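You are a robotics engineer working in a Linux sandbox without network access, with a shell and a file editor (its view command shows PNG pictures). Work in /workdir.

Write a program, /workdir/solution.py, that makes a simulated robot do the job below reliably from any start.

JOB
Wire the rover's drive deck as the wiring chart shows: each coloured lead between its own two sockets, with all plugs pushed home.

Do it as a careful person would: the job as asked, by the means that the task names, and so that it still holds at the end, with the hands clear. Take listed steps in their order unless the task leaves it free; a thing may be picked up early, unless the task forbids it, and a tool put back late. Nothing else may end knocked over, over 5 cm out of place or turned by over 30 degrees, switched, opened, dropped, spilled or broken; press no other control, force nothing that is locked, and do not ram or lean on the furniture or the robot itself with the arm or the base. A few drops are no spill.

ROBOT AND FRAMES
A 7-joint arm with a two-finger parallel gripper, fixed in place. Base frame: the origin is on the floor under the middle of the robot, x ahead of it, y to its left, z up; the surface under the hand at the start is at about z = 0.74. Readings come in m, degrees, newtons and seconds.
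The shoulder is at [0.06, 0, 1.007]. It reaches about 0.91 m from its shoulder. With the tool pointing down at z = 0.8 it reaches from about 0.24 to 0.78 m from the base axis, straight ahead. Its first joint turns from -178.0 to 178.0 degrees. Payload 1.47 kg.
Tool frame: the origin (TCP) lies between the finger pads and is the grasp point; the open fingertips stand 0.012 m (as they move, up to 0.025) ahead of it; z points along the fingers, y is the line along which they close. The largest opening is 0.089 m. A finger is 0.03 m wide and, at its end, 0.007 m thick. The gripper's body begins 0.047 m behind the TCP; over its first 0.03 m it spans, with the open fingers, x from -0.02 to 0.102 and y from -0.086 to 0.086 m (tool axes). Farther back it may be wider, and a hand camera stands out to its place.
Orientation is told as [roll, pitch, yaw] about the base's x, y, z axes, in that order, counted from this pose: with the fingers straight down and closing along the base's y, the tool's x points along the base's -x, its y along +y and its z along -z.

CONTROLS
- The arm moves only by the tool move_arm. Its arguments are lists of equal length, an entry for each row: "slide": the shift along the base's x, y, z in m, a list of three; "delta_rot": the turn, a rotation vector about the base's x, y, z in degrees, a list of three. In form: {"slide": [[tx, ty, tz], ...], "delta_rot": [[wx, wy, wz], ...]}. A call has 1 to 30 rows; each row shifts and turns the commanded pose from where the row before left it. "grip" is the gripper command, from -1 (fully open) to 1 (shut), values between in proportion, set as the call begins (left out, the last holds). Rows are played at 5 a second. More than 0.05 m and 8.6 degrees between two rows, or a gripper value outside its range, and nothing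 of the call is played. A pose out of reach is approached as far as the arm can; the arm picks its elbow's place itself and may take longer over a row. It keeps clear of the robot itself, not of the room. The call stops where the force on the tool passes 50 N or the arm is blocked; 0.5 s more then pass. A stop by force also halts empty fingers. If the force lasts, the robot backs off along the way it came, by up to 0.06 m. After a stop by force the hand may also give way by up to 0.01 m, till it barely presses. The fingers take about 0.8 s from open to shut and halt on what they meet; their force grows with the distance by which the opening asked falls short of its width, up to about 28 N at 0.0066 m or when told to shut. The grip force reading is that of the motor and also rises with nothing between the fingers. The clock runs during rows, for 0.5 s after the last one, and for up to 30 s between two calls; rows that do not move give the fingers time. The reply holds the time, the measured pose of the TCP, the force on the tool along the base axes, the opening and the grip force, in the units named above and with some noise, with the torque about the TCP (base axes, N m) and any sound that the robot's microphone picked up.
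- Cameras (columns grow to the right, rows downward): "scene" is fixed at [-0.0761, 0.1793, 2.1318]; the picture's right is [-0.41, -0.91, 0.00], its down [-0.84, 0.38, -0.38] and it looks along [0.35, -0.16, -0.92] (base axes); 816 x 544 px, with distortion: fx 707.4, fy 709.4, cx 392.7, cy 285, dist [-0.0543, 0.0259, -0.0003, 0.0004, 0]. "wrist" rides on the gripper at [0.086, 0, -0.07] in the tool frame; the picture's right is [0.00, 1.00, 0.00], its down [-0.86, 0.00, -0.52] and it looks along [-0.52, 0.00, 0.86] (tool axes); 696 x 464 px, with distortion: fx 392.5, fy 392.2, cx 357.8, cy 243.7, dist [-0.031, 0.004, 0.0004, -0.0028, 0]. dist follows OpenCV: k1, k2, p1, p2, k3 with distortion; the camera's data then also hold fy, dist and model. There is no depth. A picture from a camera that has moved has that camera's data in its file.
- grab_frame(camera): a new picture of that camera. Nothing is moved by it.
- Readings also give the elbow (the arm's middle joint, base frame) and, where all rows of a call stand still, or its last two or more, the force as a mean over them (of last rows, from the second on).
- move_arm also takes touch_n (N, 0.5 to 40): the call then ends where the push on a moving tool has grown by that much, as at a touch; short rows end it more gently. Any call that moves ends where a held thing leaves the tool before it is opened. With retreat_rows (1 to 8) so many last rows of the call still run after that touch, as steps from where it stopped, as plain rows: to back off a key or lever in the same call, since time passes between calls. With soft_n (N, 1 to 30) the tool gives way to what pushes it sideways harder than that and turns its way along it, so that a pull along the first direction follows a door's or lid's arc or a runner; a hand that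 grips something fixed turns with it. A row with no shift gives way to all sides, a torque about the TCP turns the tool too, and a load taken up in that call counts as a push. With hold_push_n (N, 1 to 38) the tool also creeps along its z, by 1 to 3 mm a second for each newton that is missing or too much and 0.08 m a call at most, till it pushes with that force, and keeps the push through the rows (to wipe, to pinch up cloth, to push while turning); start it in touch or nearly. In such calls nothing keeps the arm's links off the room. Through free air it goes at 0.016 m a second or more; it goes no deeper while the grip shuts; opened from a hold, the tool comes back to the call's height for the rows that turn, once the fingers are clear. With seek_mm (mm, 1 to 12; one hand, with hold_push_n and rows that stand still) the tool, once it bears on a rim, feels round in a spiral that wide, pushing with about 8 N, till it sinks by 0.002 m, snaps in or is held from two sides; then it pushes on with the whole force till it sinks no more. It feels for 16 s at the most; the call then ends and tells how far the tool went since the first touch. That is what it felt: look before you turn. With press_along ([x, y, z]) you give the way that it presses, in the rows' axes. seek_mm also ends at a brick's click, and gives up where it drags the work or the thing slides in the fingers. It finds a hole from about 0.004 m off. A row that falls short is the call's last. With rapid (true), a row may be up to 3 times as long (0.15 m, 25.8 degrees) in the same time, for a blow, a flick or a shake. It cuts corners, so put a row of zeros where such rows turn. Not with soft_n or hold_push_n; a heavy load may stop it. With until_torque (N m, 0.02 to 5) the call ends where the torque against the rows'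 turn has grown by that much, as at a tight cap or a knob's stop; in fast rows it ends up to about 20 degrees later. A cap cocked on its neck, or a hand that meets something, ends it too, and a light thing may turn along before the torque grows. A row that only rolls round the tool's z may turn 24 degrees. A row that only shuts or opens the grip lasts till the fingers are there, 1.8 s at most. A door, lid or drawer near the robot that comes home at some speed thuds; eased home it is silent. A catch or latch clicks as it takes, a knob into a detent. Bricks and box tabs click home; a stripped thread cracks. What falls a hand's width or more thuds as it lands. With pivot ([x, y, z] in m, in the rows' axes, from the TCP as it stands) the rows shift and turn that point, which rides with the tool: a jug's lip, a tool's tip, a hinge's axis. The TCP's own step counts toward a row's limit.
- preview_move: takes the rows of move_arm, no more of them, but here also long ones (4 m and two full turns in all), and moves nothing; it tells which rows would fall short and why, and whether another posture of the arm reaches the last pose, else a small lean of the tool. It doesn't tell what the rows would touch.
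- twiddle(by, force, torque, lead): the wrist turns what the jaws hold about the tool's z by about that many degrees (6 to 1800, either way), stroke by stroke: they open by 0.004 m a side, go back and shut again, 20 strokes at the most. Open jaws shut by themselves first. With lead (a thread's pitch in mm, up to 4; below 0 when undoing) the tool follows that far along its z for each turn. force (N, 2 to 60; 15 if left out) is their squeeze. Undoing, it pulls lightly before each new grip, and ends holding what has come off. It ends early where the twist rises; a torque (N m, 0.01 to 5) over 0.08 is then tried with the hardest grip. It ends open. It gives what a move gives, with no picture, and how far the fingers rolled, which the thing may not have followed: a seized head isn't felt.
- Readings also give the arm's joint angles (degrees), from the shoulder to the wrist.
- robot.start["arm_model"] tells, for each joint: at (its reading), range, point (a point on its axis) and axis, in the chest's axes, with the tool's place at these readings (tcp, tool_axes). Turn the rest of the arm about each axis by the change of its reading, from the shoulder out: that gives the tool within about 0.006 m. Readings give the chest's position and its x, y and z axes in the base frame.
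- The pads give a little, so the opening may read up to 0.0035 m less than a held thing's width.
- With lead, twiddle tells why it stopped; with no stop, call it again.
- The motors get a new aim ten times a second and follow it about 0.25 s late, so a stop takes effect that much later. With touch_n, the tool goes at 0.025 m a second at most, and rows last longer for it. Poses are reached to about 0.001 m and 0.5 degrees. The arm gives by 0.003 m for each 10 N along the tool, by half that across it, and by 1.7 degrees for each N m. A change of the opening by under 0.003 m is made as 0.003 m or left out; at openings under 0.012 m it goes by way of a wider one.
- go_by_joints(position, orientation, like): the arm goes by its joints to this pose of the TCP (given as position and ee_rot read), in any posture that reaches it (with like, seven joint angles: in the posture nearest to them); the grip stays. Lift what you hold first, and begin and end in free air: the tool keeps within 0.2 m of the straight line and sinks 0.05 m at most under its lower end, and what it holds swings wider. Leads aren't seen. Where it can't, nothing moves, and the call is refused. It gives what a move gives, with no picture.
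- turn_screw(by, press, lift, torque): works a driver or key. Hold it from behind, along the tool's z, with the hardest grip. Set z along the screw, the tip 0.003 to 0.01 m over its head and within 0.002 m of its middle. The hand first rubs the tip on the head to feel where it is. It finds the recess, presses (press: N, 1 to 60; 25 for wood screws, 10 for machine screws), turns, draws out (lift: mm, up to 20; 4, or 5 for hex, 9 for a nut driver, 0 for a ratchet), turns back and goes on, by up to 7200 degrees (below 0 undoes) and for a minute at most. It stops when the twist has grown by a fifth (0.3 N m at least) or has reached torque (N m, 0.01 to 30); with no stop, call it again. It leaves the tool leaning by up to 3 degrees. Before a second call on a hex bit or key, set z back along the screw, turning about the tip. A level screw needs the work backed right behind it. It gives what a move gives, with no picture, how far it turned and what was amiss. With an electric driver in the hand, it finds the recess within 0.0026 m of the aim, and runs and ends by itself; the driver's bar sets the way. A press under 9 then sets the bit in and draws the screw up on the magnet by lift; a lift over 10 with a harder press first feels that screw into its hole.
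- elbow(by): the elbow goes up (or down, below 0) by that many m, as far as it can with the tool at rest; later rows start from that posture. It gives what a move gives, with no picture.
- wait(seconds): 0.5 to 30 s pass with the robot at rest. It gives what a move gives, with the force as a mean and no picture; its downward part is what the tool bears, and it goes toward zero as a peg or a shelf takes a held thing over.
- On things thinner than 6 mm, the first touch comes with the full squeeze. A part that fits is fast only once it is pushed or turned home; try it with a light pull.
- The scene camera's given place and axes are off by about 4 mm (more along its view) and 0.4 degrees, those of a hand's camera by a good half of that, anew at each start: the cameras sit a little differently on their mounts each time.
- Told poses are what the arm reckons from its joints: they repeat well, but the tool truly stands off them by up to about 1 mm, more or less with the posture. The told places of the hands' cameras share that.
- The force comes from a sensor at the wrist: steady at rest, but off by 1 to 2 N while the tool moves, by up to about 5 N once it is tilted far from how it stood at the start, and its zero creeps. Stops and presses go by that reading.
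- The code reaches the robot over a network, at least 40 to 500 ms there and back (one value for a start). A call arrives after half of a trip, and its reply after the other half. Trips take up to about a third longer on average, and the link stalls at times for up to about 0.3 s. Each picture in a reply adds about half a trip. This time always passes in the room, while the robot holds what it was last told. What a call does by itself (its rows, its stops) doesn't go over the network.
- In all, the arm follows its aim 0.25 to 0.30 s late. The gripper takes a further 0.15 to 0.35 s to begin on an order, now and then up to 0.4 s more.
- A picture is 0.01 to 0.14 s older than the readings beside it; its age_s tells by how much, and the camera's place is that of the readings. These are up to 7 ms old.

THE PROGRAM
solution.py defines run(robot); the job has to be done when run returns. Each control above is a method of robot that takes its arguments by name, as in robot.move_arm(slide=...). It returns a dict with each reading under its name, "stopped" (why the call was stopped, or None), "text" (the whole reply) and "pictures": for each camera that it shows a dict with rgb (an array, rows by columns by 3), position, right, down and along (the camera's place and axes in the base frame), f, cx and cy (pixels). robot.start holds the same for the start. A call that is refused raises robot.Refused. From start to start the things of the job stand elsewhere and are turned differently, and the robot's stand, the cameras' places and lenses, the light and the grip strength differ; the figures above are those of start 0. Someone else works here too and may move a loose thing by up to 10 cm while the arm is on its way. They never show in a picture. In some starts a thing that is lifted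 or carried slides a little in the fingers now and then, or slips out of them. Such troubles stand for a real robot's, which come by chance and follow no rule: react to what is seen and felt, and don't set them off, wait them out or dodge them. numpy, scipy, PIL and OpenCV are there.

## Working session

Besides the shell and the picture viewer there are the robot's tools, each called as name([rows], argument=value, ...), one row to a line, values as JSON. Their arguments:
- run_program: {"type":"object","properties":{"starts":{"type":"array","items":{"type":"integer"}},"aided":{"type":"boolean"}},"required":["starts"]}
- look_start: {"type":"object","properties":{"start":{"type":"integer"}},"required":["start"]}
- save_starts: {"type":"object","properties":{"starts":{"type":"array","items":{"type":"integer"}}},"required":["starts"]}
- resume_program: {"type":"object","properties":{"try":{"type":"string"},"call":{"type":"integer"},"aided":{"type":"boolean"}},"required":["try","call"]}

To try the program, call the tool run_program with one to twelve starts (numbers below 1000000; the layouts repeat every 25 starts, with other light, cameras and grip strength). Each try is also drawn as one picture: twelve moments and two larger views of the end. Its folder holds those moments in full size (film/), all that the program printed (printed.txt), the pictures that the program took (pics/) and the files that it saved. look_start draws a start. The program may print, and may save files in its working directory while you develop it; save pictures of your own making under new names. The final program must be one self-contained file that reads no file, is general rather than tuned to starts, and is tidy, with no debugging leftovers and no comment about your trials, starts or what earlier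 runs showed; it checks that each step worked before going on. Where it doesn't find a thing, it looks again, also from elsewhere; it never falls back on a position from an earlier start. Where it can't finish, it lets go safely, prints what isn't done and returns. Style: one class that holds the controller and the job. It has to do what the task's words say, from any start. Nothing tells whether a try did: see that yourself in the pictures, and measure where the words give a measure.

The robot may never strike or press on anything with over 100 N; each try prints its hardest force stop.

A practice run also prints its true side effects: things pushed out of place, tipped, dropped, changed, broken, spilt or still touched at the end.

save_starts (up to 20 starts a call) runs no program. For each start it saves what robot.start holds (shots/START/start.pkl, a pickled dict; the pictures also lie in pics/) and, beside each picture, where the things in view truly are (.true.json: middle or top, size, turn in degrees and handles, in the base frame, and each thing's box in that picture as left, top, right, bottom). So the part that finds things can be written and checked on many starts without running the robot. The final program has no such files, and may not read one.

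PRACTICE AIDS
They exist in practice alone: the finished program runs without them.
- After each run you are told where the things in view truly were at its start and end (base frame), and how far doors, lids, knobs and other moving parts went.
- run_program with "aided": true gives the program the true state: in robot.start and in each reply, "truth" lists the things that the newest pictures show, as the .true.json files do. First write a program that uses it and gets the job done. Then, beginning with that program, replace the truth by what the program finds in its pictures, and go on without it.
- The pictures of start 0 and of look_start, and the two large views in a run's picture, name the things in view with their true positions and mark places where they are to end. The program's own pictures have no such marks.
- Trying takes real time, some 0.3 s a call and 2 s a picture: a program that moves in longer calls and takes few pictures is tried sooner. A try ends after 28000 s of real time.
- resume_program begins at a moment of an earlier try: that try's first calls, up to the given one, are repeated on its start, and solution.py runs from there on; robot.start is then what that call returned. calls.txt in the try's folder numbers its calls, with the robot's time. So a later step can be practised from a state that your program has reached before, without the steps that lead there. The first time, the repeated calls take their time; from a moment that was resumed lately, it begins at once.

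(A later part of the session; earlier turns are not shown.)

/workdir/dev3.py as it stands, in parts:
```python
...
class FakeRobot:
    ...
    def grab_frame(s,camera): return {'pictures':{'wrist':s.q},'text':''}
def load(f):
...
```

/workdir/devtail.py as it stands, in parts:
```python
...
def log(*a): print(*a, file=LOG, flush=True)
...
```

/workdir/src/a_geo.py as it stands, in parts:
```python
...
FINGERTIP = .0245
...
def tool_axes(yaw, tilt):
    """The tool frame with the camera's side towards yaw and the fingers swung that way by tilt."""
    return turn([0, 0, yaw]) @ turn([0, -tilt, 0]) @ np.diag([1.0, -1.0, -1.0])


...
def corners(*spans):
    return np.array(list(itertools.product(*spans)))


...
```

```bash
cd /workdir && cat > t_z.py <<'E'
import pickle,glob,sys,numpy as np
for d in sorted(glob.glob(f'runs/{sys.argv[1]}_start*')):
    q=pickle.load(open(sorted(glob.glob(d+'/q*.pkl'))[-2],'rb'))
    T=q['truth']
    if not T: continue
    print(d,q['deck'][2].round(4),' '.join(f"{x['name'][:3]}:{x['centre'][2]}/{x.get('tilt')}" for x in T if 'plug' in x['name']))
print(T[0],T[-1],[x['name'] for x in T])
E
python3 t_z.py 024
```

```text
runs/024_start26 0.7721 red:0.786/1 red:0.786/1 yel:0.786/1 yel:0.786/0 blu:0.786/0 blu:0.786/1 whi:0.787/2 whi:0.786/0 gre:0.786/1 gre:0.787/3
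runs/024_start27 0.7724 red:0.786/0 red:0.786/0 yel:0.786/1 yel:0.786/0 blu:0.786/0 blu:0.786/1 whi:0.786/0 whi:0.787/1 gre:0.786/0 gre:0.786/1
runs/024_start28 0.7724 red:0.786/1 red:0.786/0 yel:0.787/2 yel:0.786/0 blu:0.786/0 blu:0.786/0 whi:0.787/1 whi:0.787/5 gre:0.786/1 gre:0.786/1
runs/024_start29 0.7719 red:0.786/1 red:0.786/0 yel:0.787/3 yel:0.786/1 blu:0.787/1 blu:0.786/0 whi:0.786/0 whi:0.786/1 gre:0.786/0 gre:0.786/0
runs/024_start30 0.7723 red:0.786/0 red:0.786/0 yel:0.786/0 yel:0.786/1 blu:0.787/1 blu:0.786/0 whi:0.787/1 whi:0.786/0 gre:0.787/3 gre:0.786/1
runs/024_start34 0.7725 red:0.786/1 red:0.786/0 yel:0.786/0 yel:0.786/0 blu:0.786/0 blu:0.787/3 whi:0.786/1 whi:0.786/0 gre:0.786/2 gre:0.786/0
runs/024_start35 0.7723 red:0.786/1 red:0.786/0 yel:0.786/1 yel:0.787/1 blu:0.786/1 blu:0.786/1 whi:0.786/1 whi:0.786/0 gre:0.786/1 gre:0.786/1
runs/024_start36 0.7722 red:0.786/0 red:0.786/0 yel:0.787/3 yel:0.786/0 blu:0.786/0 blu:0.786/0 whi:0.786/0 whi:0.786/0 gre:0.786/0 gre:0.787/1
runs/024_start42 0.7724 red:0.787/1 red:0.787/1 yel:0.786/1 yel:0.786/0 blu:0.786/0 blu:0.787/2 whi:0.786/1 whi:0.786/1 gre:0.786/0 gre:0.786/0
runs/024_start45 0.7722 red:0.786/0 red:0.787/1 yel:0.786/0 yel:0.786/1 blu:0.786/0 blu:0.786/1 whi:0.786/0 whi:0.786/1 gre:0.786/0 gre:0.786/0
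runs/024_start47 0.7739 red:0.787/3 red:0.786/0 yel:0.786/0 yel:0.787/3 blu:0.787/2 blu:0.786/0 whi:0.787/3 whi:0.786/1 gre:0.787/3 gre:0.786/1
runs/024_start49 0.7715 red:0.786/0 red:0.786/0 yel:0.787/3 yel:0.786/0 blu:0.786/1 blu:0.786/0 whi:0.787/2 whi:0.786/0 gre:0.786/0 gre:0.787/2
{'name': 'red lead', 'centre': [0.482, 0.168, 0.848], 'corners': [[0.509, 0.177, 0.874], [0.456, 0.206, 0.831], [0.464, 0.115, 0.817], [0.51, 0.15, 0.85]], 'top_z': 0.881} {'name': 'orange lead', 'centre': [0.406, 0.129, 0.833], 'corners': [[0.428, 0.162, 0.846], [0.355, 0.149, 0.821], [0.425, 0.067, 0.807], [0.439, 0.15, 0.839]], 'top_z': 0.847} ['red lead', 'red plug', 'red plug', 'yellow lead', 'yellow plug', 'yellow plug', 'blue lead', 'blue plug', 'blue plug', 'white lead', 'white plug', 'white plug', 'green lead', 'green plug', 'green plug', 'orange lead']
```

```bash
cd /workdir && cp solution.py old/solution_025.py && cat > solution.py <<'E'
import numpy as np
def run(robot):
    def show(what, r=None):
        g = robot.grab_frame(camera='wrist')
        p = np.array((r or robot.start)['position'])
        print(what, (r or robot.start)['position'], (r or robot.start)['ee_rot'], (r or robot.start)['force'], [l for l in (r or robot.start)['text'].split('\n') if 'heard' in l],
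              [(x['name'], x['centre'], x.get('tilt')) for x in g.get('truth') or [] if 'plug' in x['name'] and np.linalg.norm(np.array(x['centre']) - p) < .05])
    Z = [[0, 0, 0]]
    def press(f, n, **k): return robot.move_arm(slide=Z * n, delta_rot=Z * n, hold_push_n=f, press_along=[0, 0, -1], **k)
    show('start')
    show('ease', press(2, 4, soft_n=1))
    show('open', robot.move_arm(slide=Z, delta_rot=Z, grip=.415))
    show('wait', robot.wait(seconds=3))
    show('shut', robot.move_arm(slide=Z, delta_rot=Z, grip=1))
    show('press', press(30, 10, soft_n=1))
    show('ease', press(2, 6, soft_n=1))
    show('open', robot.move_arm(slide=Z, delta_rot=Z, grip=.415))
    show('shut', robot.move_arm(slide=Z, delta_rot=Z, grip=1))
    for i in range(10):
        show('pull', robot.move_arm(slide=[[0, 0, .001], [0, 0, 0], [0, 0, 0]], delta_rot=Z * 3))
E
```

```text
(no output)
```

resume_program(try="025_start65", call=102, aided=true)

```text
start 65: the program ran to its end; ended at 239 s after 37 calls; force stops 0; side effects: drive white lead b is still touched; picture: runs/026_start65/film.png
truly, at the start (base frame, m): red lead middle [0.528, 0.316, 0.744]; red plug middle [0.391, 0.316, 0.748], turned -90.0 degrees; red plug middle [0.665, 0.316, 0.748], turned -90.0 degrees; yellow lead middle [0.446, -0.366, 0.745]; yellow plug middle [0.324, -0.428, 0.748], turned -61.0 degrees; yellow plug middle [0.572, -0.312, 0.748], turned -69.0 degrees; blue lead middle [0.373, 0.404, 0.744]; blue plug middle [0.508, 0.383, 0.748], turned -99.0 degrees; white lead middle [0.396, 0.206, 0.744]; white plug middle [0.259, 0.204, 0.748], turned -89.0 degrees; white plug middle [0.534, 0.201, 0.748], turned -96.0 degrees; green lead middle [0.377, -0.221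, 0.744]; green plug middle [0.242, -0.238, 0.748], turned -83.0 degrees; green plug middle [0.513, -0.205, 0.748], turned -83.0 degrees; orange lead middle [0.381, 0.274, 0.744]; orange plug middle [0.517, 0.285, 0.748], turned -86.0 degrees
truly, at the end (base frame, m): yellow lead middle [0.444, -0.358, 0.745]; yellow plug middle [0.325, -0.426, 0.748], turned -58.0 degrees; yellow plug middle [0.571, -0.31, 0.748], turned -77.0 degrees; blue lead middle [0.373, 0.404, 0.744]; blue plug middle [0.238, 0.424, 0.748], turned -99.0 degrees; blue plug middle [0.508, 0.383, 0.748], turned -99.0 degrees; white lead middle [0.404, -0.171, 0.809]; white plug middle [0.439, -0.281, 0.753], turned 31.0 degrees; white plug middle [0.414, -0.078, 0.789], turned -42.0 degrees; green lead middle [0.377, -0.221, 0.744]; green plug middle [0.242, -0.238, 0.748], turned -83.0 degrees; green plug middle [0.513, -0.205, 0.748], turned -83.0 degrees; orange lead middle [0.381, 0.27, 0.744]; orange plug middle [0.516, 0.284, 0.748], turned -78.0 degrees; purple lead middle [0.419, -0.382, 0.744]; purple plug middle [0.282, -0.382, 0.748], turned -89.0 degrees
start [0.4276, -0.0635, 0.8018] [0.3, -27.5, -132.3] [-4.6, -1.7, 35.9] ['heard: snap'] [('white plug', [0.414, -0.078, 0.788], 3)]
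ease [0.427, -0.0633, 0.8021] [1.1, -26.7, -132.7] [-0.6, 3.1, 7.5] [] [('white plug', [0.414, -0.078, 0.788], 4)]
open [0.427, -0.0633, 0.8021] [1.1, -26.7, -132.7] [0.3, 0.1, 0.5] [] [('white plug', [0.414, -0.078, 0.788], 4)]
wait [0.4271, -0.0633, 0.8021] [1.1, -26.7, -132.7] [0.2, 0.2, 0.1] [] [('white plug', [0.414, -0.078, 0.788], 4)]
shut [0.427, -0.0632, 0.8021] [1.0, -26.8, -132.7] [-0.2, 0.6, 0.4] [] [('white plug', [0.414, -0.078, 0.788], 4)]
press [0.428, -0.0635, 0.802] [-0.6, -27.7, -131.9] [-0.1, -2.7, 30.2] [] [('white plug', [0.415, -0.078, 0.788], 3)]
ease [0.428, -0.0636, 0.802] [-1.0, -27.5, -131.5] [0.2, 2.4, 4.4] [] [('white plug', [0.415, -0.078, 0.788], 3)]
open [0.4281, -0.0636, 0.802] [-0.9, -27.5, -131.5] [0.2, 0.0, 0.2] [] [('white plug', [0.415, -0.078, 0.788], 3)]
shut [0.4281, -0.0636, 0.802] [-0.9, -27.6, -131.5] [0.3, 0.1, 0.2] [] [('white plug', [0.415, -0.078, 0.788], 3)]
pull [0.4279, -0.0636, 0.8021] [-0.7, -27.3, -131.5] [3.4, 1.1, 0.2] [] [('white plug', [0.415, -0.078, 0.788], 3)]
pull [0.4278, -0.0636, 0.8021] [-0.7, -27.2, -131.5] [3.1, 0.9, 0.2] [] [('white plug', [0.414, -0.078, 0.788], 3)]
pull [0.4278, -0.0637, 0.8022] [-0.8, -27.1, -131.4] [3.4, 2.6, -2.8] [] [('white plug', [0.414, -0.078, 0.788], 3)]
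pull [0.4278, -0.0637, 0.8022] [-0.8, -27.0, -131.4] [4.4, 2.7, -5.3] [] [('white plug', [0.414, -0.078, 0.788], 4)]
pull [0.4277, -0.0637, 0.8022] [-0.8, -26.9, -131.3] [5.0, 2.5, -8.1] [] [('white plug', [0.414, -0.078, 0.788], 4)]
pull [0.4277, -0.0638, 0.8023] [-0.8, -26.9, -131.3] [5.8, 2.4, -10.9] [] [('white plug', [0.414, -0.078, 0.788], 4)]
pull [0.4276, -0.0638, 0.8024] [-0.7, -26.8, -131.3] [7.0, 2.4, -13.9] [] [('white plug', [0.414, -0.078, 0.788], 4)]
pull [0.4275, -0.0638, 0.8024] [-0.7, -26.7, -131.3] [7.7, 2.5, -16.7] [] [('white plug', [0.414, -0.078, 0.788], 4)]
pull [0.4275, -0.0638, 0.8025] [-0.8, -26.7, -131.3] [7.3, 1.8, -18.5] [] [('white plug', [0.414, -0.078, 0.788], 4)]
pull [0.4275, -0.0639, 0.8038] [-0.7, -26.6, -131.3] [8.1, 2.1, -18.6] [] [('white plug', [0.414, -0.078, 0.789], 4)]
```

```bash
cd /workdir && cat > solution.py <<'E'
import numpy as np
def run(robot):
    def show(what, r=None):
        g = robot.grab_frame(camera='wrist')
        p = np.array((r or robot.start)['position'])
        print(what, (r or robot.start)['position'], (r or robot.start)['ee_rot'], (r or robot.start)['force'], (r or robot.start)['moment'], [l for l in ((r or robot.start)['text'] + '\n' + g['text']).split('\n') if 'heard' in l],
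              [(x['centre'], x.get('tilt')) for x in g.get('truth') or [] if 'plug' in x['name'] and np.linalg.norm(np.array(x['centre']) - p) < .05])
    Z = [[0, 0, 0]]
    def press(f, n, **k): return robot.move_arm(slide=Z * n, delta_rot=Z * n, hold_push_n=f, press_along=[0, 0, -1], **k)
    show('start')
    show('press', press(38, 15, soft_n=1))
    for i in range(3):
        show('more', robot.move_arm(slide=[[0, 0, -.001], [0, 0, 0], [0, 0, 0]], delta_rot=Z * 3))
    show('ease', press(2, 8, soft_n=1))
    for i in range(12):
        show('pull', robot.move_arm(slide=[[0, 0, .001], [0, 0, 0], [0, 0, 0]], delta_rot=Z * 3))
    show('press', press(35, 15, soft_n=1))
    show('ease', press(2, 8, soft_n=1))
    show('open', robot.move_arm(slide=Z, delta_rot=Z, grip=.415))
E
```

```text
(no output)
```

resume_program(try="025_start65", call=102, aided=true)

```text
start 65: the program ran to its end; ended at 244 s after 41 calls; force stops 0; side effects: none; picture: runs/027_start65/film.png
truly, at the start (base frame, m): red lead middle [0.528, 0.316, 0.744]; red plug middle [0.391, 0.316, 0.748], turned -90.0 degrees; red plug middle [0.665, 0.316, 0.748], turned -90.0 degrees; yellow lead middle [0.446, -0.366, 0.745]; yellow plug middle [0.324, -0.428, 0.748], turned -61.0 degrees; yellow plug middle [0.572, -0.312, 0.748], turned -69.0 degrees; blue lead middle [0.373, 0.404, 0.744]; blue plug middle [0.508, 0.383, 0.748], turned -99.0 degrees; white lead middle [0.396, 0.206, 0.744]; white plug middle [0.259, 0.204, 0.748], turned -89.0 degrees; white plug middle [0.534, 0.201, 0.748], turned -96.0 degrees; green lead middle [0.377, -0.221, 0.744]; green plug middle [0.242, -0.238, 0.748], turned -83.0 degrees; green plug middle [0.513, -0.205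, 0.748], turned -83.0 degrees; orange lead middle [0.381, 0.274, 0.744]; orange plug middle [0.517, 0.285, 0.748], turned -86.0 degrees
truly, at the end (base frame, m): yellow lead middle [0.444, -0.358, 0.745]; yellow plug middle [0.325, -0.426, 0.748], turned -58.0 degrees; yellow plug middle [0.571, -0.31, 0.748], turned -77.0 degrees; blue lead middle [0.373, 0.404, 0.744]; blue plug middle [0.508, 0.383, 0.748], turned -99.0 degrees; white lead middle [0.407, -0.169, 0.809]; white plug middle [0.439, -0.281, 0.753], turned 31.0 degrees; white plug middle [0.416, -0.077, 0.789], turned -43.0 degrees; green lead middle [0.377, -0.221, 0.744]; green plug middle [0.242, -0.238, 0.748], turned -83.0 degrees; green plug middle [0.513, -0.205, 0.748], turned -83.0 degrees; orange lead middle [0.381, 0.27, 0.744]; purple lead middle [0.419, -0.382, 0.744]; purple plug middle [0.282, -0.382, 0.748], turned -89.0 degrees; purple plug middle [0.556, -0.382, 0.748], turned -88.0 degrees; pink lead middle [0.378, -0.169, 0.801]
1] ['heard: snap'] [([0.414, -0.078, 0.788], 3)]
press [0.4272, -0.0635, 0.8019] [0.9, -26.9, -132.6] [-1.1, 0.5, 38.3] [0.0, 0.34, 0.01] [] [([0.414, -0.078, 0.788], 4)]
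more [0.4272, -0.0636, 0.8019] [0.9, -26.9, -132.6] [-0.8, 0.3, 38.4] [0.05, 0.36, -0.01] [] [([0.414, -0.078, 0.788], 4)]
more [0.4272, -0.0636, 0.8019] [0.8, -26.9, -132.6] [-1.5, 0.3, 41.0] [0.06, 0.42, 0.01] [] [([0.414, -0.078, 0.788], 4)]
more [0.4272, -0.0636, 0.8018] [0.8, -26.9, -132.5] [-2.2, 0.4, 43.8] [0.07, 0.47, 0.01] [] [([0.414, -0.078, 0.788], 4)]
ease [0.4257, -0.0631, 0.8025] [3.3, -25.2, -133.6] [1.1, 0.7, 2.7] [0.07, 0.15, -0.01] [] [([0.413, -0.078, 0.788], 6)]
pull [0.4256, -0.0632, 0.8025] [3.3, -25.0, -133.5] [3.0, 0.8, -0.2] [-0.06, 0.16, 0.01] [] [([0.413, -0.078, 0.788], 6)]
pull [0.4256, -0.0633, 0.8026] [3.2, -24.9, -133.4] [3.1, 2.7, -3.1] [0.01, 0.11, 0.0] [] [([0.413, -0.078, 0.788], 6)]
pull [0.4255, -0.0632, 0.8026] [3.4, -24.8, -133.4] [5.0, 1.1, -6.5] [-0.02, 0.05, 0.06] [] [([0.413, -0.078, 0.788], 6)]
pull [0.4255, -0.0633, 0.8027] [3.2, -24.7, -133.3] [4.9, 2.4, -8.8] [0.13, -0.01, 0.02] [] [([0.413, -0.078, 0.788], 6)]
pull [0.4254, -0.0633, 0.8027] [3.4, -24.7, -133.4] [7.2, 0.9, -12.0] [0.08, -0.04, 0.06] [] [([0.413, -0.078, 0.788], 6)]
pull [0.4254, -0.0633, 0.8028] [3.2, -24.5, -133.3] [7.1, 2.8, -14.8] [0.13, -0.09, 0.06] [] [([0.413, -0.078, 0.788], 6)]
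pull [0.4253, -0.0633, 0.8029] [3.4, -24.5, -133.3] [8.9, 0.8, -17.7] [0.19, -0.19, 0.1] [] [([0.413, -0.078, 0.788], 6)]
pull [0.4253, -0.0634, 0.803] [3.3, -24.3, -133.2] [8.7, 2.8, -20.2] [0.24, -0.26, 0.1] [] [([0.413, -0.078, 0.788], 7)]
pull [0.4252, -0.0633, 0.8033] [3.4, -24.2, -133.2] [10.7, 0.7, -23.3] [0.29, -0.32, 0.12] [] [([0.413, -0.078, 0.788], 7)]
pull [0.4252, -0.0633, 0.8035] [3.3, -24.1, -133.1] [10.7, 2.8, -25.5] [0.34, -0.39, 0.11] [] [([0.413, -0.078, 0.788], 7)]
pull [0.4251, -0.0634, 0.8037] [3.3, -24.1, -133.2] [10.3, 2.6, -25.5] [0.37, -0.42, 0.11] [] [([0.413, -0.078, 0.788], 7)]
pull [0.425, -0.0637, 0.8036] [3.3, -23.9, -133.1] [11.4, 2.8, -28.3] [0.42, -0.49, 0.12] [] [([0.413, -0.078, 0.788], 7)]
press [0.4297, -0.0628, 0.8015] [-1.9, -30.6, -131.6] [2.3, -0.3, 34.3] [0.37, -0.29, 0.02] [] [([0.415, -0.077, 0.788], 2)]
ease [0.4301, -0.0625, 0.8016] [-1.9, -31.2, -131.8] [2.0, 1.3, 1.0] [0.3, -0.22, -0.06] [] [([0.416, -0.077, 0.789], 2)]
open [0.4288, -0.0633, 0.8011] [-2.2, -31.9, -131.8] [1.4, -0.3, 2.5] [0.03, -0.03, -0.01] [] [([0.416, -0.077, 0.789], 2)]
```

```bash
cd /workdir && ls runs/027_start65/pics | tr '\n' ' '; python3 - <<'E'
import cv2,glob,numpy as np
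fs=sorted(glob.glob('runs/027_start65/pics/*wrist.png'))
ims=[cv2.resize(cv2.imread(f)[150:400,200:520],None,fx=2.2,fy=2.2,interpolation=cv2.INTER_CUBIC) for f in (fs[1],fs[-4],fs[-1])]
a=np.hstack(ims)
b=cv2.resize(cv2.imread('runs/025_start65/q022.png')[150:400,200:520],None,fx=2.2,fy=2.2,interpolation=cv2.INTER_CUBIC)
qs=sorted(glob.glob('runs/025_start65/q*.png'))
c=[cv2.resize(cv2.imread(f)[100:350,200:520],None,fx=2.2,fy=2.2,interpolation=cv2.INTER_CUBIC) for f in (qs[-3],qs[-1])]
cv2.imwrite('v/a.png',np.vstack([a,np.hstack([b]+c)]))
E
```

```text
129_wrist.json 129_wrist.png 131_wrist.json 131_wrist.png 133_wrist.json 133_wrist.png 136_wrist.json 136_wrist.png 138_wrist.json 138_wrist.png 140_wrist.json 140_wrist.png 142_wrist.json 142_wrist.png 144_wrist.json 144_wrist.png 147_wrist.json 147_wrist.png 149_wrist.json 149_wrist.png 151_wrist.json 151_wrist.png 153_wrist.json 153_wrist.png 155_wrist.json 155_wrist.png 157_wrist.json 157_wrist.png 160_wrist.json 160_wrist.png 162_wrist.json 162_wrist.png 164_wrist.json 164_wrist.png 166_wrist.json 166_wrist.png 168_wrist.json 168_wrist.png 171_wrist.json 171_wrist.png 173_wrist.json 173_wrist.png 
```

View /workdir/v/a.png

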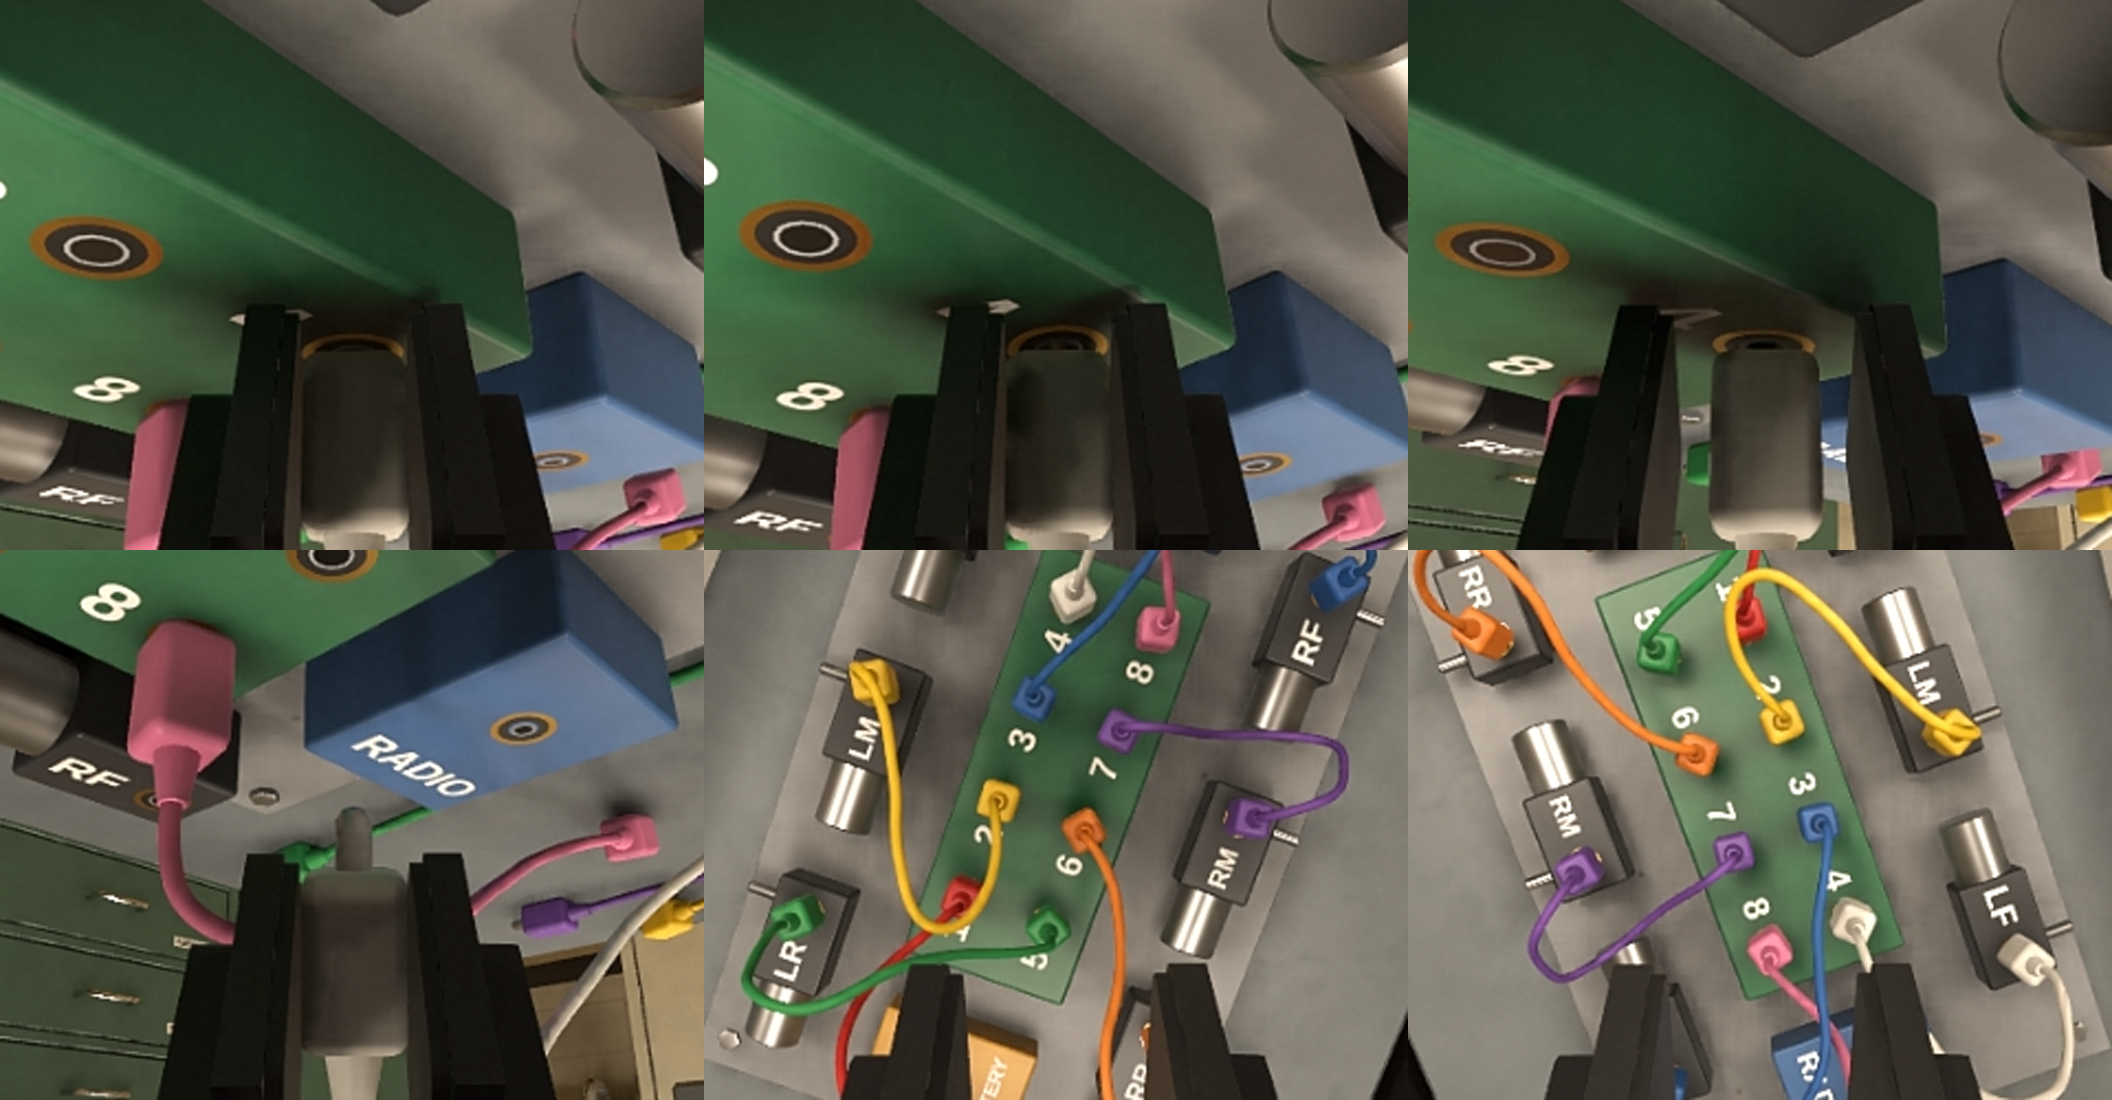

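```bash
cd /workdir && cat > t_corner.py <<'E'
import re,glob,sys,pickle,numpy as np
from dev3 import *
rows=[]
for d in sorted(sum((glob.glob(f'runs/{r}_*') for r in sys.argv[1:]),[])):
    L=open(d+'/log.txt').read().split('\n')
    q=pickle.load(open(sorted(glob.glob(d+'/q*.pkl'))[-2],'rb')); T=q['truth'] or []
    for i,l in enumerate(L):
        if l.startswith('plug_in ['): name=l.split()[1][1:-1]; sw=0
        if l.startswith('set_in ['): mouth=np.array([float(v) for v in re.search(r'\[\[(.*?)\]',l).group(1).split()])
        if l.startswith('swivel ['): sw=float(l.split()[1][1:])
        if 'touc=6' in l: land=float(re.search(r'\[\S+ \S+ (\S+)\]',l).group(1))
        if 'set_in -> True' in l:
            s=L[i-1]; m=re.findall(r'\[(.*?)\]',s)
            p=np.array([float(v) for v in m[0].split()]); yaw,tilt=[float(v) for v in m[1].split()]
            low=(p+corners((-.015,.015),(0,),(FINGERTIP,))@tool_axes(yaw,tilt).T)[:,2].min()-mouth[2]
            P=[x for x in T if 'plug' in x['name'] and np.linalg.norm((np.array(x['centre'])-mouth)[:2])<.01]
            rows.append((round(low*1000,1),d[5:],name,sw,re.search(r'hold=\d+',s).group(0),tilt,round((land-.003-p[2])*1000,1),m[2],[(x['centre'][2],x['tilt']) for x in P]))
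rows.sort()
for r in rows[:45]: print(*r)
print(len(rows),np.percentile([r[0] for r in rows],[10,25,50,75,90]))
for r in rows[45:]:
    if r[-1] and (r[-1][0][0]>.7865): print(*r)
E
python3 t_corner.py 024 025 022 021
```

```text
-1.6 021_start2 RM 14.2 hold=35 -29.4 15.8 -0.5, 2.1, 30.7 []
-1.5 022_start20 RF 0 hold=28 -35.1 16.7 -2.4, 0.5, 0.7 [(0.786, 0)]
-1.4 022_start5 LM 0 hold=28 -32.0 16.9 -0.5, 0.2, 1.3 [(0.786, 1)]
0.2 025_start64 BATTERY 0 hold=28 -35.8 13.8 -1.4, -0.4, 1.9 []
0.6 024_start47 RM 0 hold=28 -33.1 15.4 0.5, 0.0, 0.6 []
0.6 025_start57 LF 0 hold=28 -33.5 14.4 -0.4, 0.3, 0.8 []
0.6 025_start69 RM 0 hold=28 -35.0 14.8 -0.2, -0.2, 1.7 []
0.7 024_start28 RF 0 hold=28 -34.9 14.7 -0.9, -1.0, -1.5 [(0.786, 0)]
0.8 024_start30 4 18.7 hold=35 -30.8 10.9 2.8, -3.0, 30.6 [(0.787, 1)]
0.8 024_start45 4 0 hold=28 -36.6 13.6 0.4, 0.2, 0.2 [(0.786, 1)]
0.9 022_start3 LR 0 hold=28 -32.7 14.8 0.3, -0.3, 0.7 [(0.786, 1)]
0.9 024_start34 RF 0 hold=28 -38.0 13.4 0.2, -0.4, 0.4 [(0.787, 3)]
0.9 025_start64 RR 0 hold=28 -34.5 14.1 0.0, -0.9, 1.9 []
0.9 025_start69 8 0 hold=28 -34.7 19.0 -0.2, 0.2, 1.0 []
1.0 022_start22 LM 0 hold=28 -30.4 14.1 0.4, -0.5, 1.8 [(0.786, 0)]
1.0 022_start24 LF 0 hold=28 -38.0 13.7 -0.7, 0.1, 0.7 [(0.786, 1)]
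1.0 024_start47 RADIO 14.0 hold=35 -30.0 16.3 -2.1, 1.0, 33.3 []
1.0 025_start63 RM 0 hold=28 -34.6 13.7 1.8, 0.0, 0.7 []
1.0 025_start63 RR 0 hold=28 -33.1 14.1 -0.1, -0.9, 0.5 []
1.0 025_start65 4 23.7 hold=35 -27.5 12.8 -4.6, -1.7, 35.9 []
1.0 025_start65 LM 0 hold=28 -30.1 14.0 0.2, -0.4, 0.0 []
1.1 022_start20 RADIO 0 hold=28 -32.7 17.2 -1.6, 0.8, 0.6 []
1.1 024_start35 RF 0 hold=28 -38.3 13.3 0.7, -2.1, 0.2 [(0.786, 1)]
1.1 024_start45 LF 0 hold=35 -28.7 13.5 -1.3, -1.1, 33.0 [(0.786, 0)]
1.1 025_start69 LR 19.0 hold=35 -30.4 12.3 -1.8, -1.1, 32.3 []
1.1 025_start73 RF 14.2 hold=35 -31.5 13.7 -1.4, 2.1, 33.7 []
1.2 021_start3 RR 0 hold=28 -31.2 14.2 -0.3, 0.4, 1.1 []
1.2 022_start17 4 14.3 hold=35 -30.4 13.0 -2.7, -1.1, 35.6 [(0.786, 1)]
1.2 022_start17 RM 0 hold=28 -30.6 13.6 -0.5, 0.2, 1.2 []
1.2 022_start20 LF 0 hold=28 -33.3 15.3 -0.7, 1.0, 1.2 [(0.786, 1)]
1.2 022_start6 2 0 hold=28 -31.9 13.8 0.7, -0.2, 0.2 [(0.786, 1)]
1.2 024_start35 LF 0 hold=35 -28.5 13.0 -2.7, -0.9, 34.1 [(0.786, 1)]
1.2 024_start45 RADIO 0 hold=28 -33.9 17.4 0.1, -0.2, 0.6 []
1.2 025_start56 3 13.9 hold=35 -33.3 13.0 -1.2, -0.4, 32.7 []
1.2 025_start56 RR 0 hold=28 -34.4 14.2 1.0, -0.3, 0.6 []
1.2 025_start63 LR 19.2 hold=35 -31.3 12.6 -2.4, -2.2, 33.5 []
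1.3 021_start3 BATTERY 0 hold=28 -32.7 13.9 0.7, -0.5, 0.5 [(0.787, 1)]
1.3 021_start3 LR 0 hold=28 -28.8 12.2 -0.2, -0.5, 1.2 [(0.787, 2)]
1.3 021_start6 1 0 hold=28 -32.8 13.9 -0.3, 0.3, 1.0 [(0.786, 1)]
1.3 022_start17 6 0 hold=35 -33.7 14.1 -0.1, 1.2, 35.9 []
1.3 022_start3 BATTERY 0 hold=28 -32.4 13.5 0.8, 0.3, -0.3 [(0.787, 2)]
1.3 024_start26 4 0 hold=28 -34.4 13.7 0.4, -0.7, 0.9 [(0.786, 0)]
1.3 024_start26 RADIO 0 hold=28 -31.1 16.7 0.1, 0.7, 2.5 []
1.3 024_start29 4 14.1 hold=35 -30.3 13.5 -2.8, 0.9, 32.9 [(0.786, 0)]
1.3 024_start49 LR 0 hold=28 -33.3 13.4 -0.3, -0.5, -0.2 [(0.787, 2)]
709 [1.5  2.2  3.   4.3  5.62]
1.4 022_start24 RF 0 hold=28 -37.2 13.2 -0.1, -0.3, 1.8 [(0.787, 1)]
1.4 024_start47 LF 13.7 hold=35 -28.1 13.0 -0.4, 0.1, 31.9 [(0.787, 3)]
1.5 021_start2 RF 0 hold=28 -33.6 14.1 1.0, 0.7, -0.6 [(0.787, 3)]
1.5 021_start8 LM 0 hold=28 -33.7 13.6 0.1, 0.2, -0.1 [(0.787, 2)]
1.5 022_start20 4 0 hold=28 -36.2 12.1 0.1, 0.1, -1.6 [(0.787, 2)]
1.5 024_start26 LR 0 hold=35 -32.2 14.3 0.5, 0.8, 32.6 [(0.787, 3)]
1.6 021_start14 LR 0 hold=28 -34.0 13.1 0.0, -0.6, -0.1 [(0.787, 2)]
1.8 021_start1 4 0 hold=28 -32.7 13.1 1.3, -1.0, 0.1 [(0.787, 1)]
1.8 021_start2 3 0 hold=28 -32.6 12.4 0.5, -0.7, -0.3 [(0.787, 3)]
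1.8 022_start24 4 0 hold=28 -37.9 12.9 0.8, 0.0, -0.5 [(0.787, 1)]
1.8 022_start5 4 13.9 hold=35 -26.8 9.9 -0.6, 0.3, 33.3 [(0.787, 1)]
1.8 024_start28 LM 0 hold=28 -32.4 14.1 -1.5, -1.7, 1.2 [(0.787, 2)]
1.9 024_start42 BATTERY 0 hold=28 -34.1 13.6 1.4, -0.5, 1.1 [(0.787, 1)]
2.0 022_start1 3 0 hold=28 -33.2 13.4 0.7, -0.8, 1.5 [(0.787, 2)]
2.2 021_start6 LF 14.1 hold=35 -30.8 13.4 -0.2, 0.7, 34.3 [(0.787, 3)]
2.2 022_start21 RF 0 hold=35 -29.3 11.8 -2.0, 0.0, 34.6 [(0.787, 1)]
2.2 024_start47 BATTERY 0 hold=28 -35.5 13.6 -0.2, 0.9, -0.7 [(0.787, 3)]
2.3 022_start6 LR 29.1 hold=28 -32.4 11.2 0.6, -1.2, 1.2 [(0.787, 2)]
2.5 021_start2 4 0 hold=28 -33.0 12.2 -0.1, -0.9, 0.2 [(0.787, 3)]
2.6 022_start6 LF 14.1 hold=28 -29.8 12.3 0.6, -0.9, -0.4 [(0.787, 4)]
2.8 021_start16 BATTERY 0 hold=28 -31.7 13.0 -0.7, -1.0, 1.2 [(0.787, 2)]
2.9 022_start22 3 0 hold=28 -34.1 13.4 1.2, -0.6, -0.5 [(0.787, 3)]
2.9 022_start3 5 0 hold=28 -31.5 12.1 0.3, 0.4, 1.1 [(0.787, 2)]
2.9 024_start30 RF 0 hold=28 -31.5 12.7 -0.4, 0.1, 0.4 [(0.787, 1)]
3.0 021_start16 LF 0 hold=28 -34.0 11.7 0.8, -1.0, 1.0 [(0.787, 3)]
3.0 022_start1 1 0 hold=24 -26.9 11.1 6.0, -0.1, 23.6 [(0.787, 0)]
3.0 022_start3 1 0 hold=28 -32.3 12.6 -0.3, -0.2, 0.7 [(0.787, 2)]
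3.1 021_start1 LF 0 hold=28 -30.6 11.4 0.0, -0.2, 1.4 [(0.787, 3)]
3.1 024_start27 4 0 hold=28 -32.4 12.8 0.2, -0.3, 0.0 [(0.787, 1)]
3.2 024_start29 RF 0 hold=28 -31.9 12.0 -0.3, -1.2, 1.0 [(0.787, 1)]
3.2 024_start30 LR 19.2 hold=35 -31.1 11.2 -0.2, -1.4, 34.0 [(0.787, 3)]
3.4 021_start1 3 0 hold=28 -32.3 12.9 -0.2, -0.1, 1.7 [(0.787, 1)]
3.4 024_start42 1 0 hold=35 -28.6 11.5 -1.5, 0.0, 32.3 [(0.787, 1)]
3.4 024_start45 1 0 hold=35 -29.6 11.8 -1.8, -1.5, 33.8 [(0.787, 1)]
3.4 024_start47 RF 0 hold=28 -28.7 11.8 -0.2, -0.2, 0.6 [(0.787, 2)]
3.5 021_start2 LR 14.1 hold=35 -30.1 11.4 -0.2, -0.5, 33.8 [(0.787, 3)]
3.5 022_start24 2 0 hold=28 -35.5 11.6 -0.6, 0.4, 0.2 [(0.787, 1)]
3.7 022_start2 5 0 hold=35 -32.9 11.0 -0.2, 1.6, 33.0 [(0.787, 2)]
3.7 024_start28 4 0 hold=28 -33.8 12.4 1.3, 0.0, -0.9 [(0.787, 1)]
3.7 024_start42 3 0 hold=28 -33.4 11.4 1.9, -0.2, 0.0 [(0.787, 2)]
3.8 024_start28 LF 14.0 hold=28 -32.6 11.9 -1.8, -1.1, 0.9 [(0.787, 5)]
3.8 024_start35 LM 0 hold=28 -29.4 11.4 1.2, -0.6, 1.1 [(0.787, 1)]
3.8 024_start49 4 0 hold=24 -30.9 10.9 -6.0, 0.9, 25.8 [(0.787, 2)]
3.9 022_start1 LR 0 hold=24 -26.9 11.8 -6.1, -1.3, 24.9 [(0.787, 1)]
4.0 021_start16 1 0 hold=35 -29.1 10.8 -1.5, -2.3, 34.1 [(0.787, 0)]
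4.0 024_start26 LF 0 hold=24 -28.6 11.8 -5.4, -1.2, 17.4 [(0.787, 2)]
4.1 021_start2 5 0 hold=28 -32.5 11.2 1.4, 2.1, 1.9 [(0.787, 0)]
4.1 022_start2 LM 0 hold=24 -26.5 11.5 -4.8, 1.7, 24.6 [(0.787, 3)]
4.1 024_start49 LM 0 hold=28 -30.2 11.5 0.1, -0.5, 0.1 [(0.787, 3)]
4.3 022_start14 1 0 hold=24 -25.7 11.2 -4.5, 0.0, 25.6 [(0.787, 1)]
4.3 022_start17 LR 0 hold=28 -34.1 10.6 0.3, -0.4, 0.2 [(0.787, 1)]
4.3 022_start3 RF 0 hold=35 -28.0 11.2 -1.6, -1.0, 33.1 [(0.787, 2)]
4.5 021_start14 1 0 hold=24 -26.0 11.4 -4.8, 3.3, 23.7 [(0.787, 1)]
4.5 021_start5 LM 0 hold=24 -25.3 10.7 -4.0, -2.1, 18.6 [(0.787, 3)]
4.7 021_start1 LR 0 hold=24 -26.3 11.4 -2.6, -2.4, 23.2 [(0.787, 2)]
4.7 021_start5 5 0 hold=28 -30.5 11.1 -0.9, 0.1, -0.1 [(0.787, 2)]
4.8 024_start29 LM 0 hold=24 -29.3 11.2 -5.2, 0.0, 22.9 [(0.787, 3)]
4.8 024_start47 LM 0 hold=28 -33.5 10.0 -0.9, 1.0, 0.8 [(0.787, 3)]
4.9 021_start3 4 0 hold=28 -29.3 11.5 0.3, 0.3, -2.2 [(0.787, 2)]
4.9 022_start17 2 0 hold=28 -30.6 10.7 0.3, -0.2, 1.6 [(0.787, 5)]
5.1 024_start36 5 13.9 hold=35 -22.5 12.3 -0.4, -0.8, 31.6 [(0.787, 1)]
5.2 022_start23 RF 14.0 hold=14 -21.6 9.8 3.6, -6.3, 11.7 [(0.787, 1)]
5.4 021_start1 5 0 hold=14 -28.3 10.0 -7.1, 0.3, 13.2 [(0.787, 1)]
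5.5 021_start16 RF 0 hold=28 -28.3 9.4 -0.4, -0.5, -1.6 [(0.787, 2)]
5.5 021_start6 4 14.0 hold=24 -29.3 8.3 -5.0, 0.7, 24.3 [(0.787, 2)]
5.5 024_start36 2 0 hold=24 -26.9 9.9 0.2, 1.8, 20.3 [(0.787, 3)]
5.7 021_start14 BATTERY 0 hold=24 -26.9 9.9 -14.7, -2.6, 22.8 [(0.787, 3)]
5.8 021_start3 LF 13.9 hold=28 -26.3 8.8 0.3, -0.5, 0.9 [(0.787, 2)]
5.8 021_start6 3 14.2 hold=24 -29.2 9.3 -7.8, 1.3, 23.5 [(0.787, 0)]
5.9 022_start14 RF 0 hold=24 -27.5 10.8 0.6, 1.1, 23.8 [(0.787, 3)]
6.1 022_start1 LM 0 hold=28 -28.5 9.2 2.4, -0.5, -2.9 [(0.787, 2)]
6.1 022_start3 2 0 hold=35 -26.7 10.5 -0.4, 0.6, 32.1 [(0.787, 2)]
6.2 022_start17 5 13.9 hold=35 -17.2 11.8 0.0, -1.1, 32.1 [(0.787, 1)]
6.3 022_start23 2 18.9 hold=28 -22.1 9.4 -0.3, -0.1, 0.6 [(0.787, 1)]
6.3 024_start47 LR 0 hold=28 -33.0 9.6 -0.1, 0.7, -0.7 [(0.787, 3)]
6.6 022_start21 BATTERY 0 hold=28 -28.8 9.9 0.8, -0.2, 0.1 [(0.787, 4)]
7.2 022_start1 BATTERY 0 hold=35 -28.9 9.0 -2.9, -1.7, 35.4 [(0.787, 4)]
8.2 021_start2 5 0 hold=28 -9.1 9.5 0.6, 1.2, -0.7 [(0.787, 0)]
10.7 022_start23 LM 0 hold=14 -19.4 6.1 11.3, -3.7, 12.4 [(0.787, 3)]
15.2 022_start17 LM 0 hold=28 -30.8 7.4 0.7, -0.8, 0.0 [(0.787, 3)]
```

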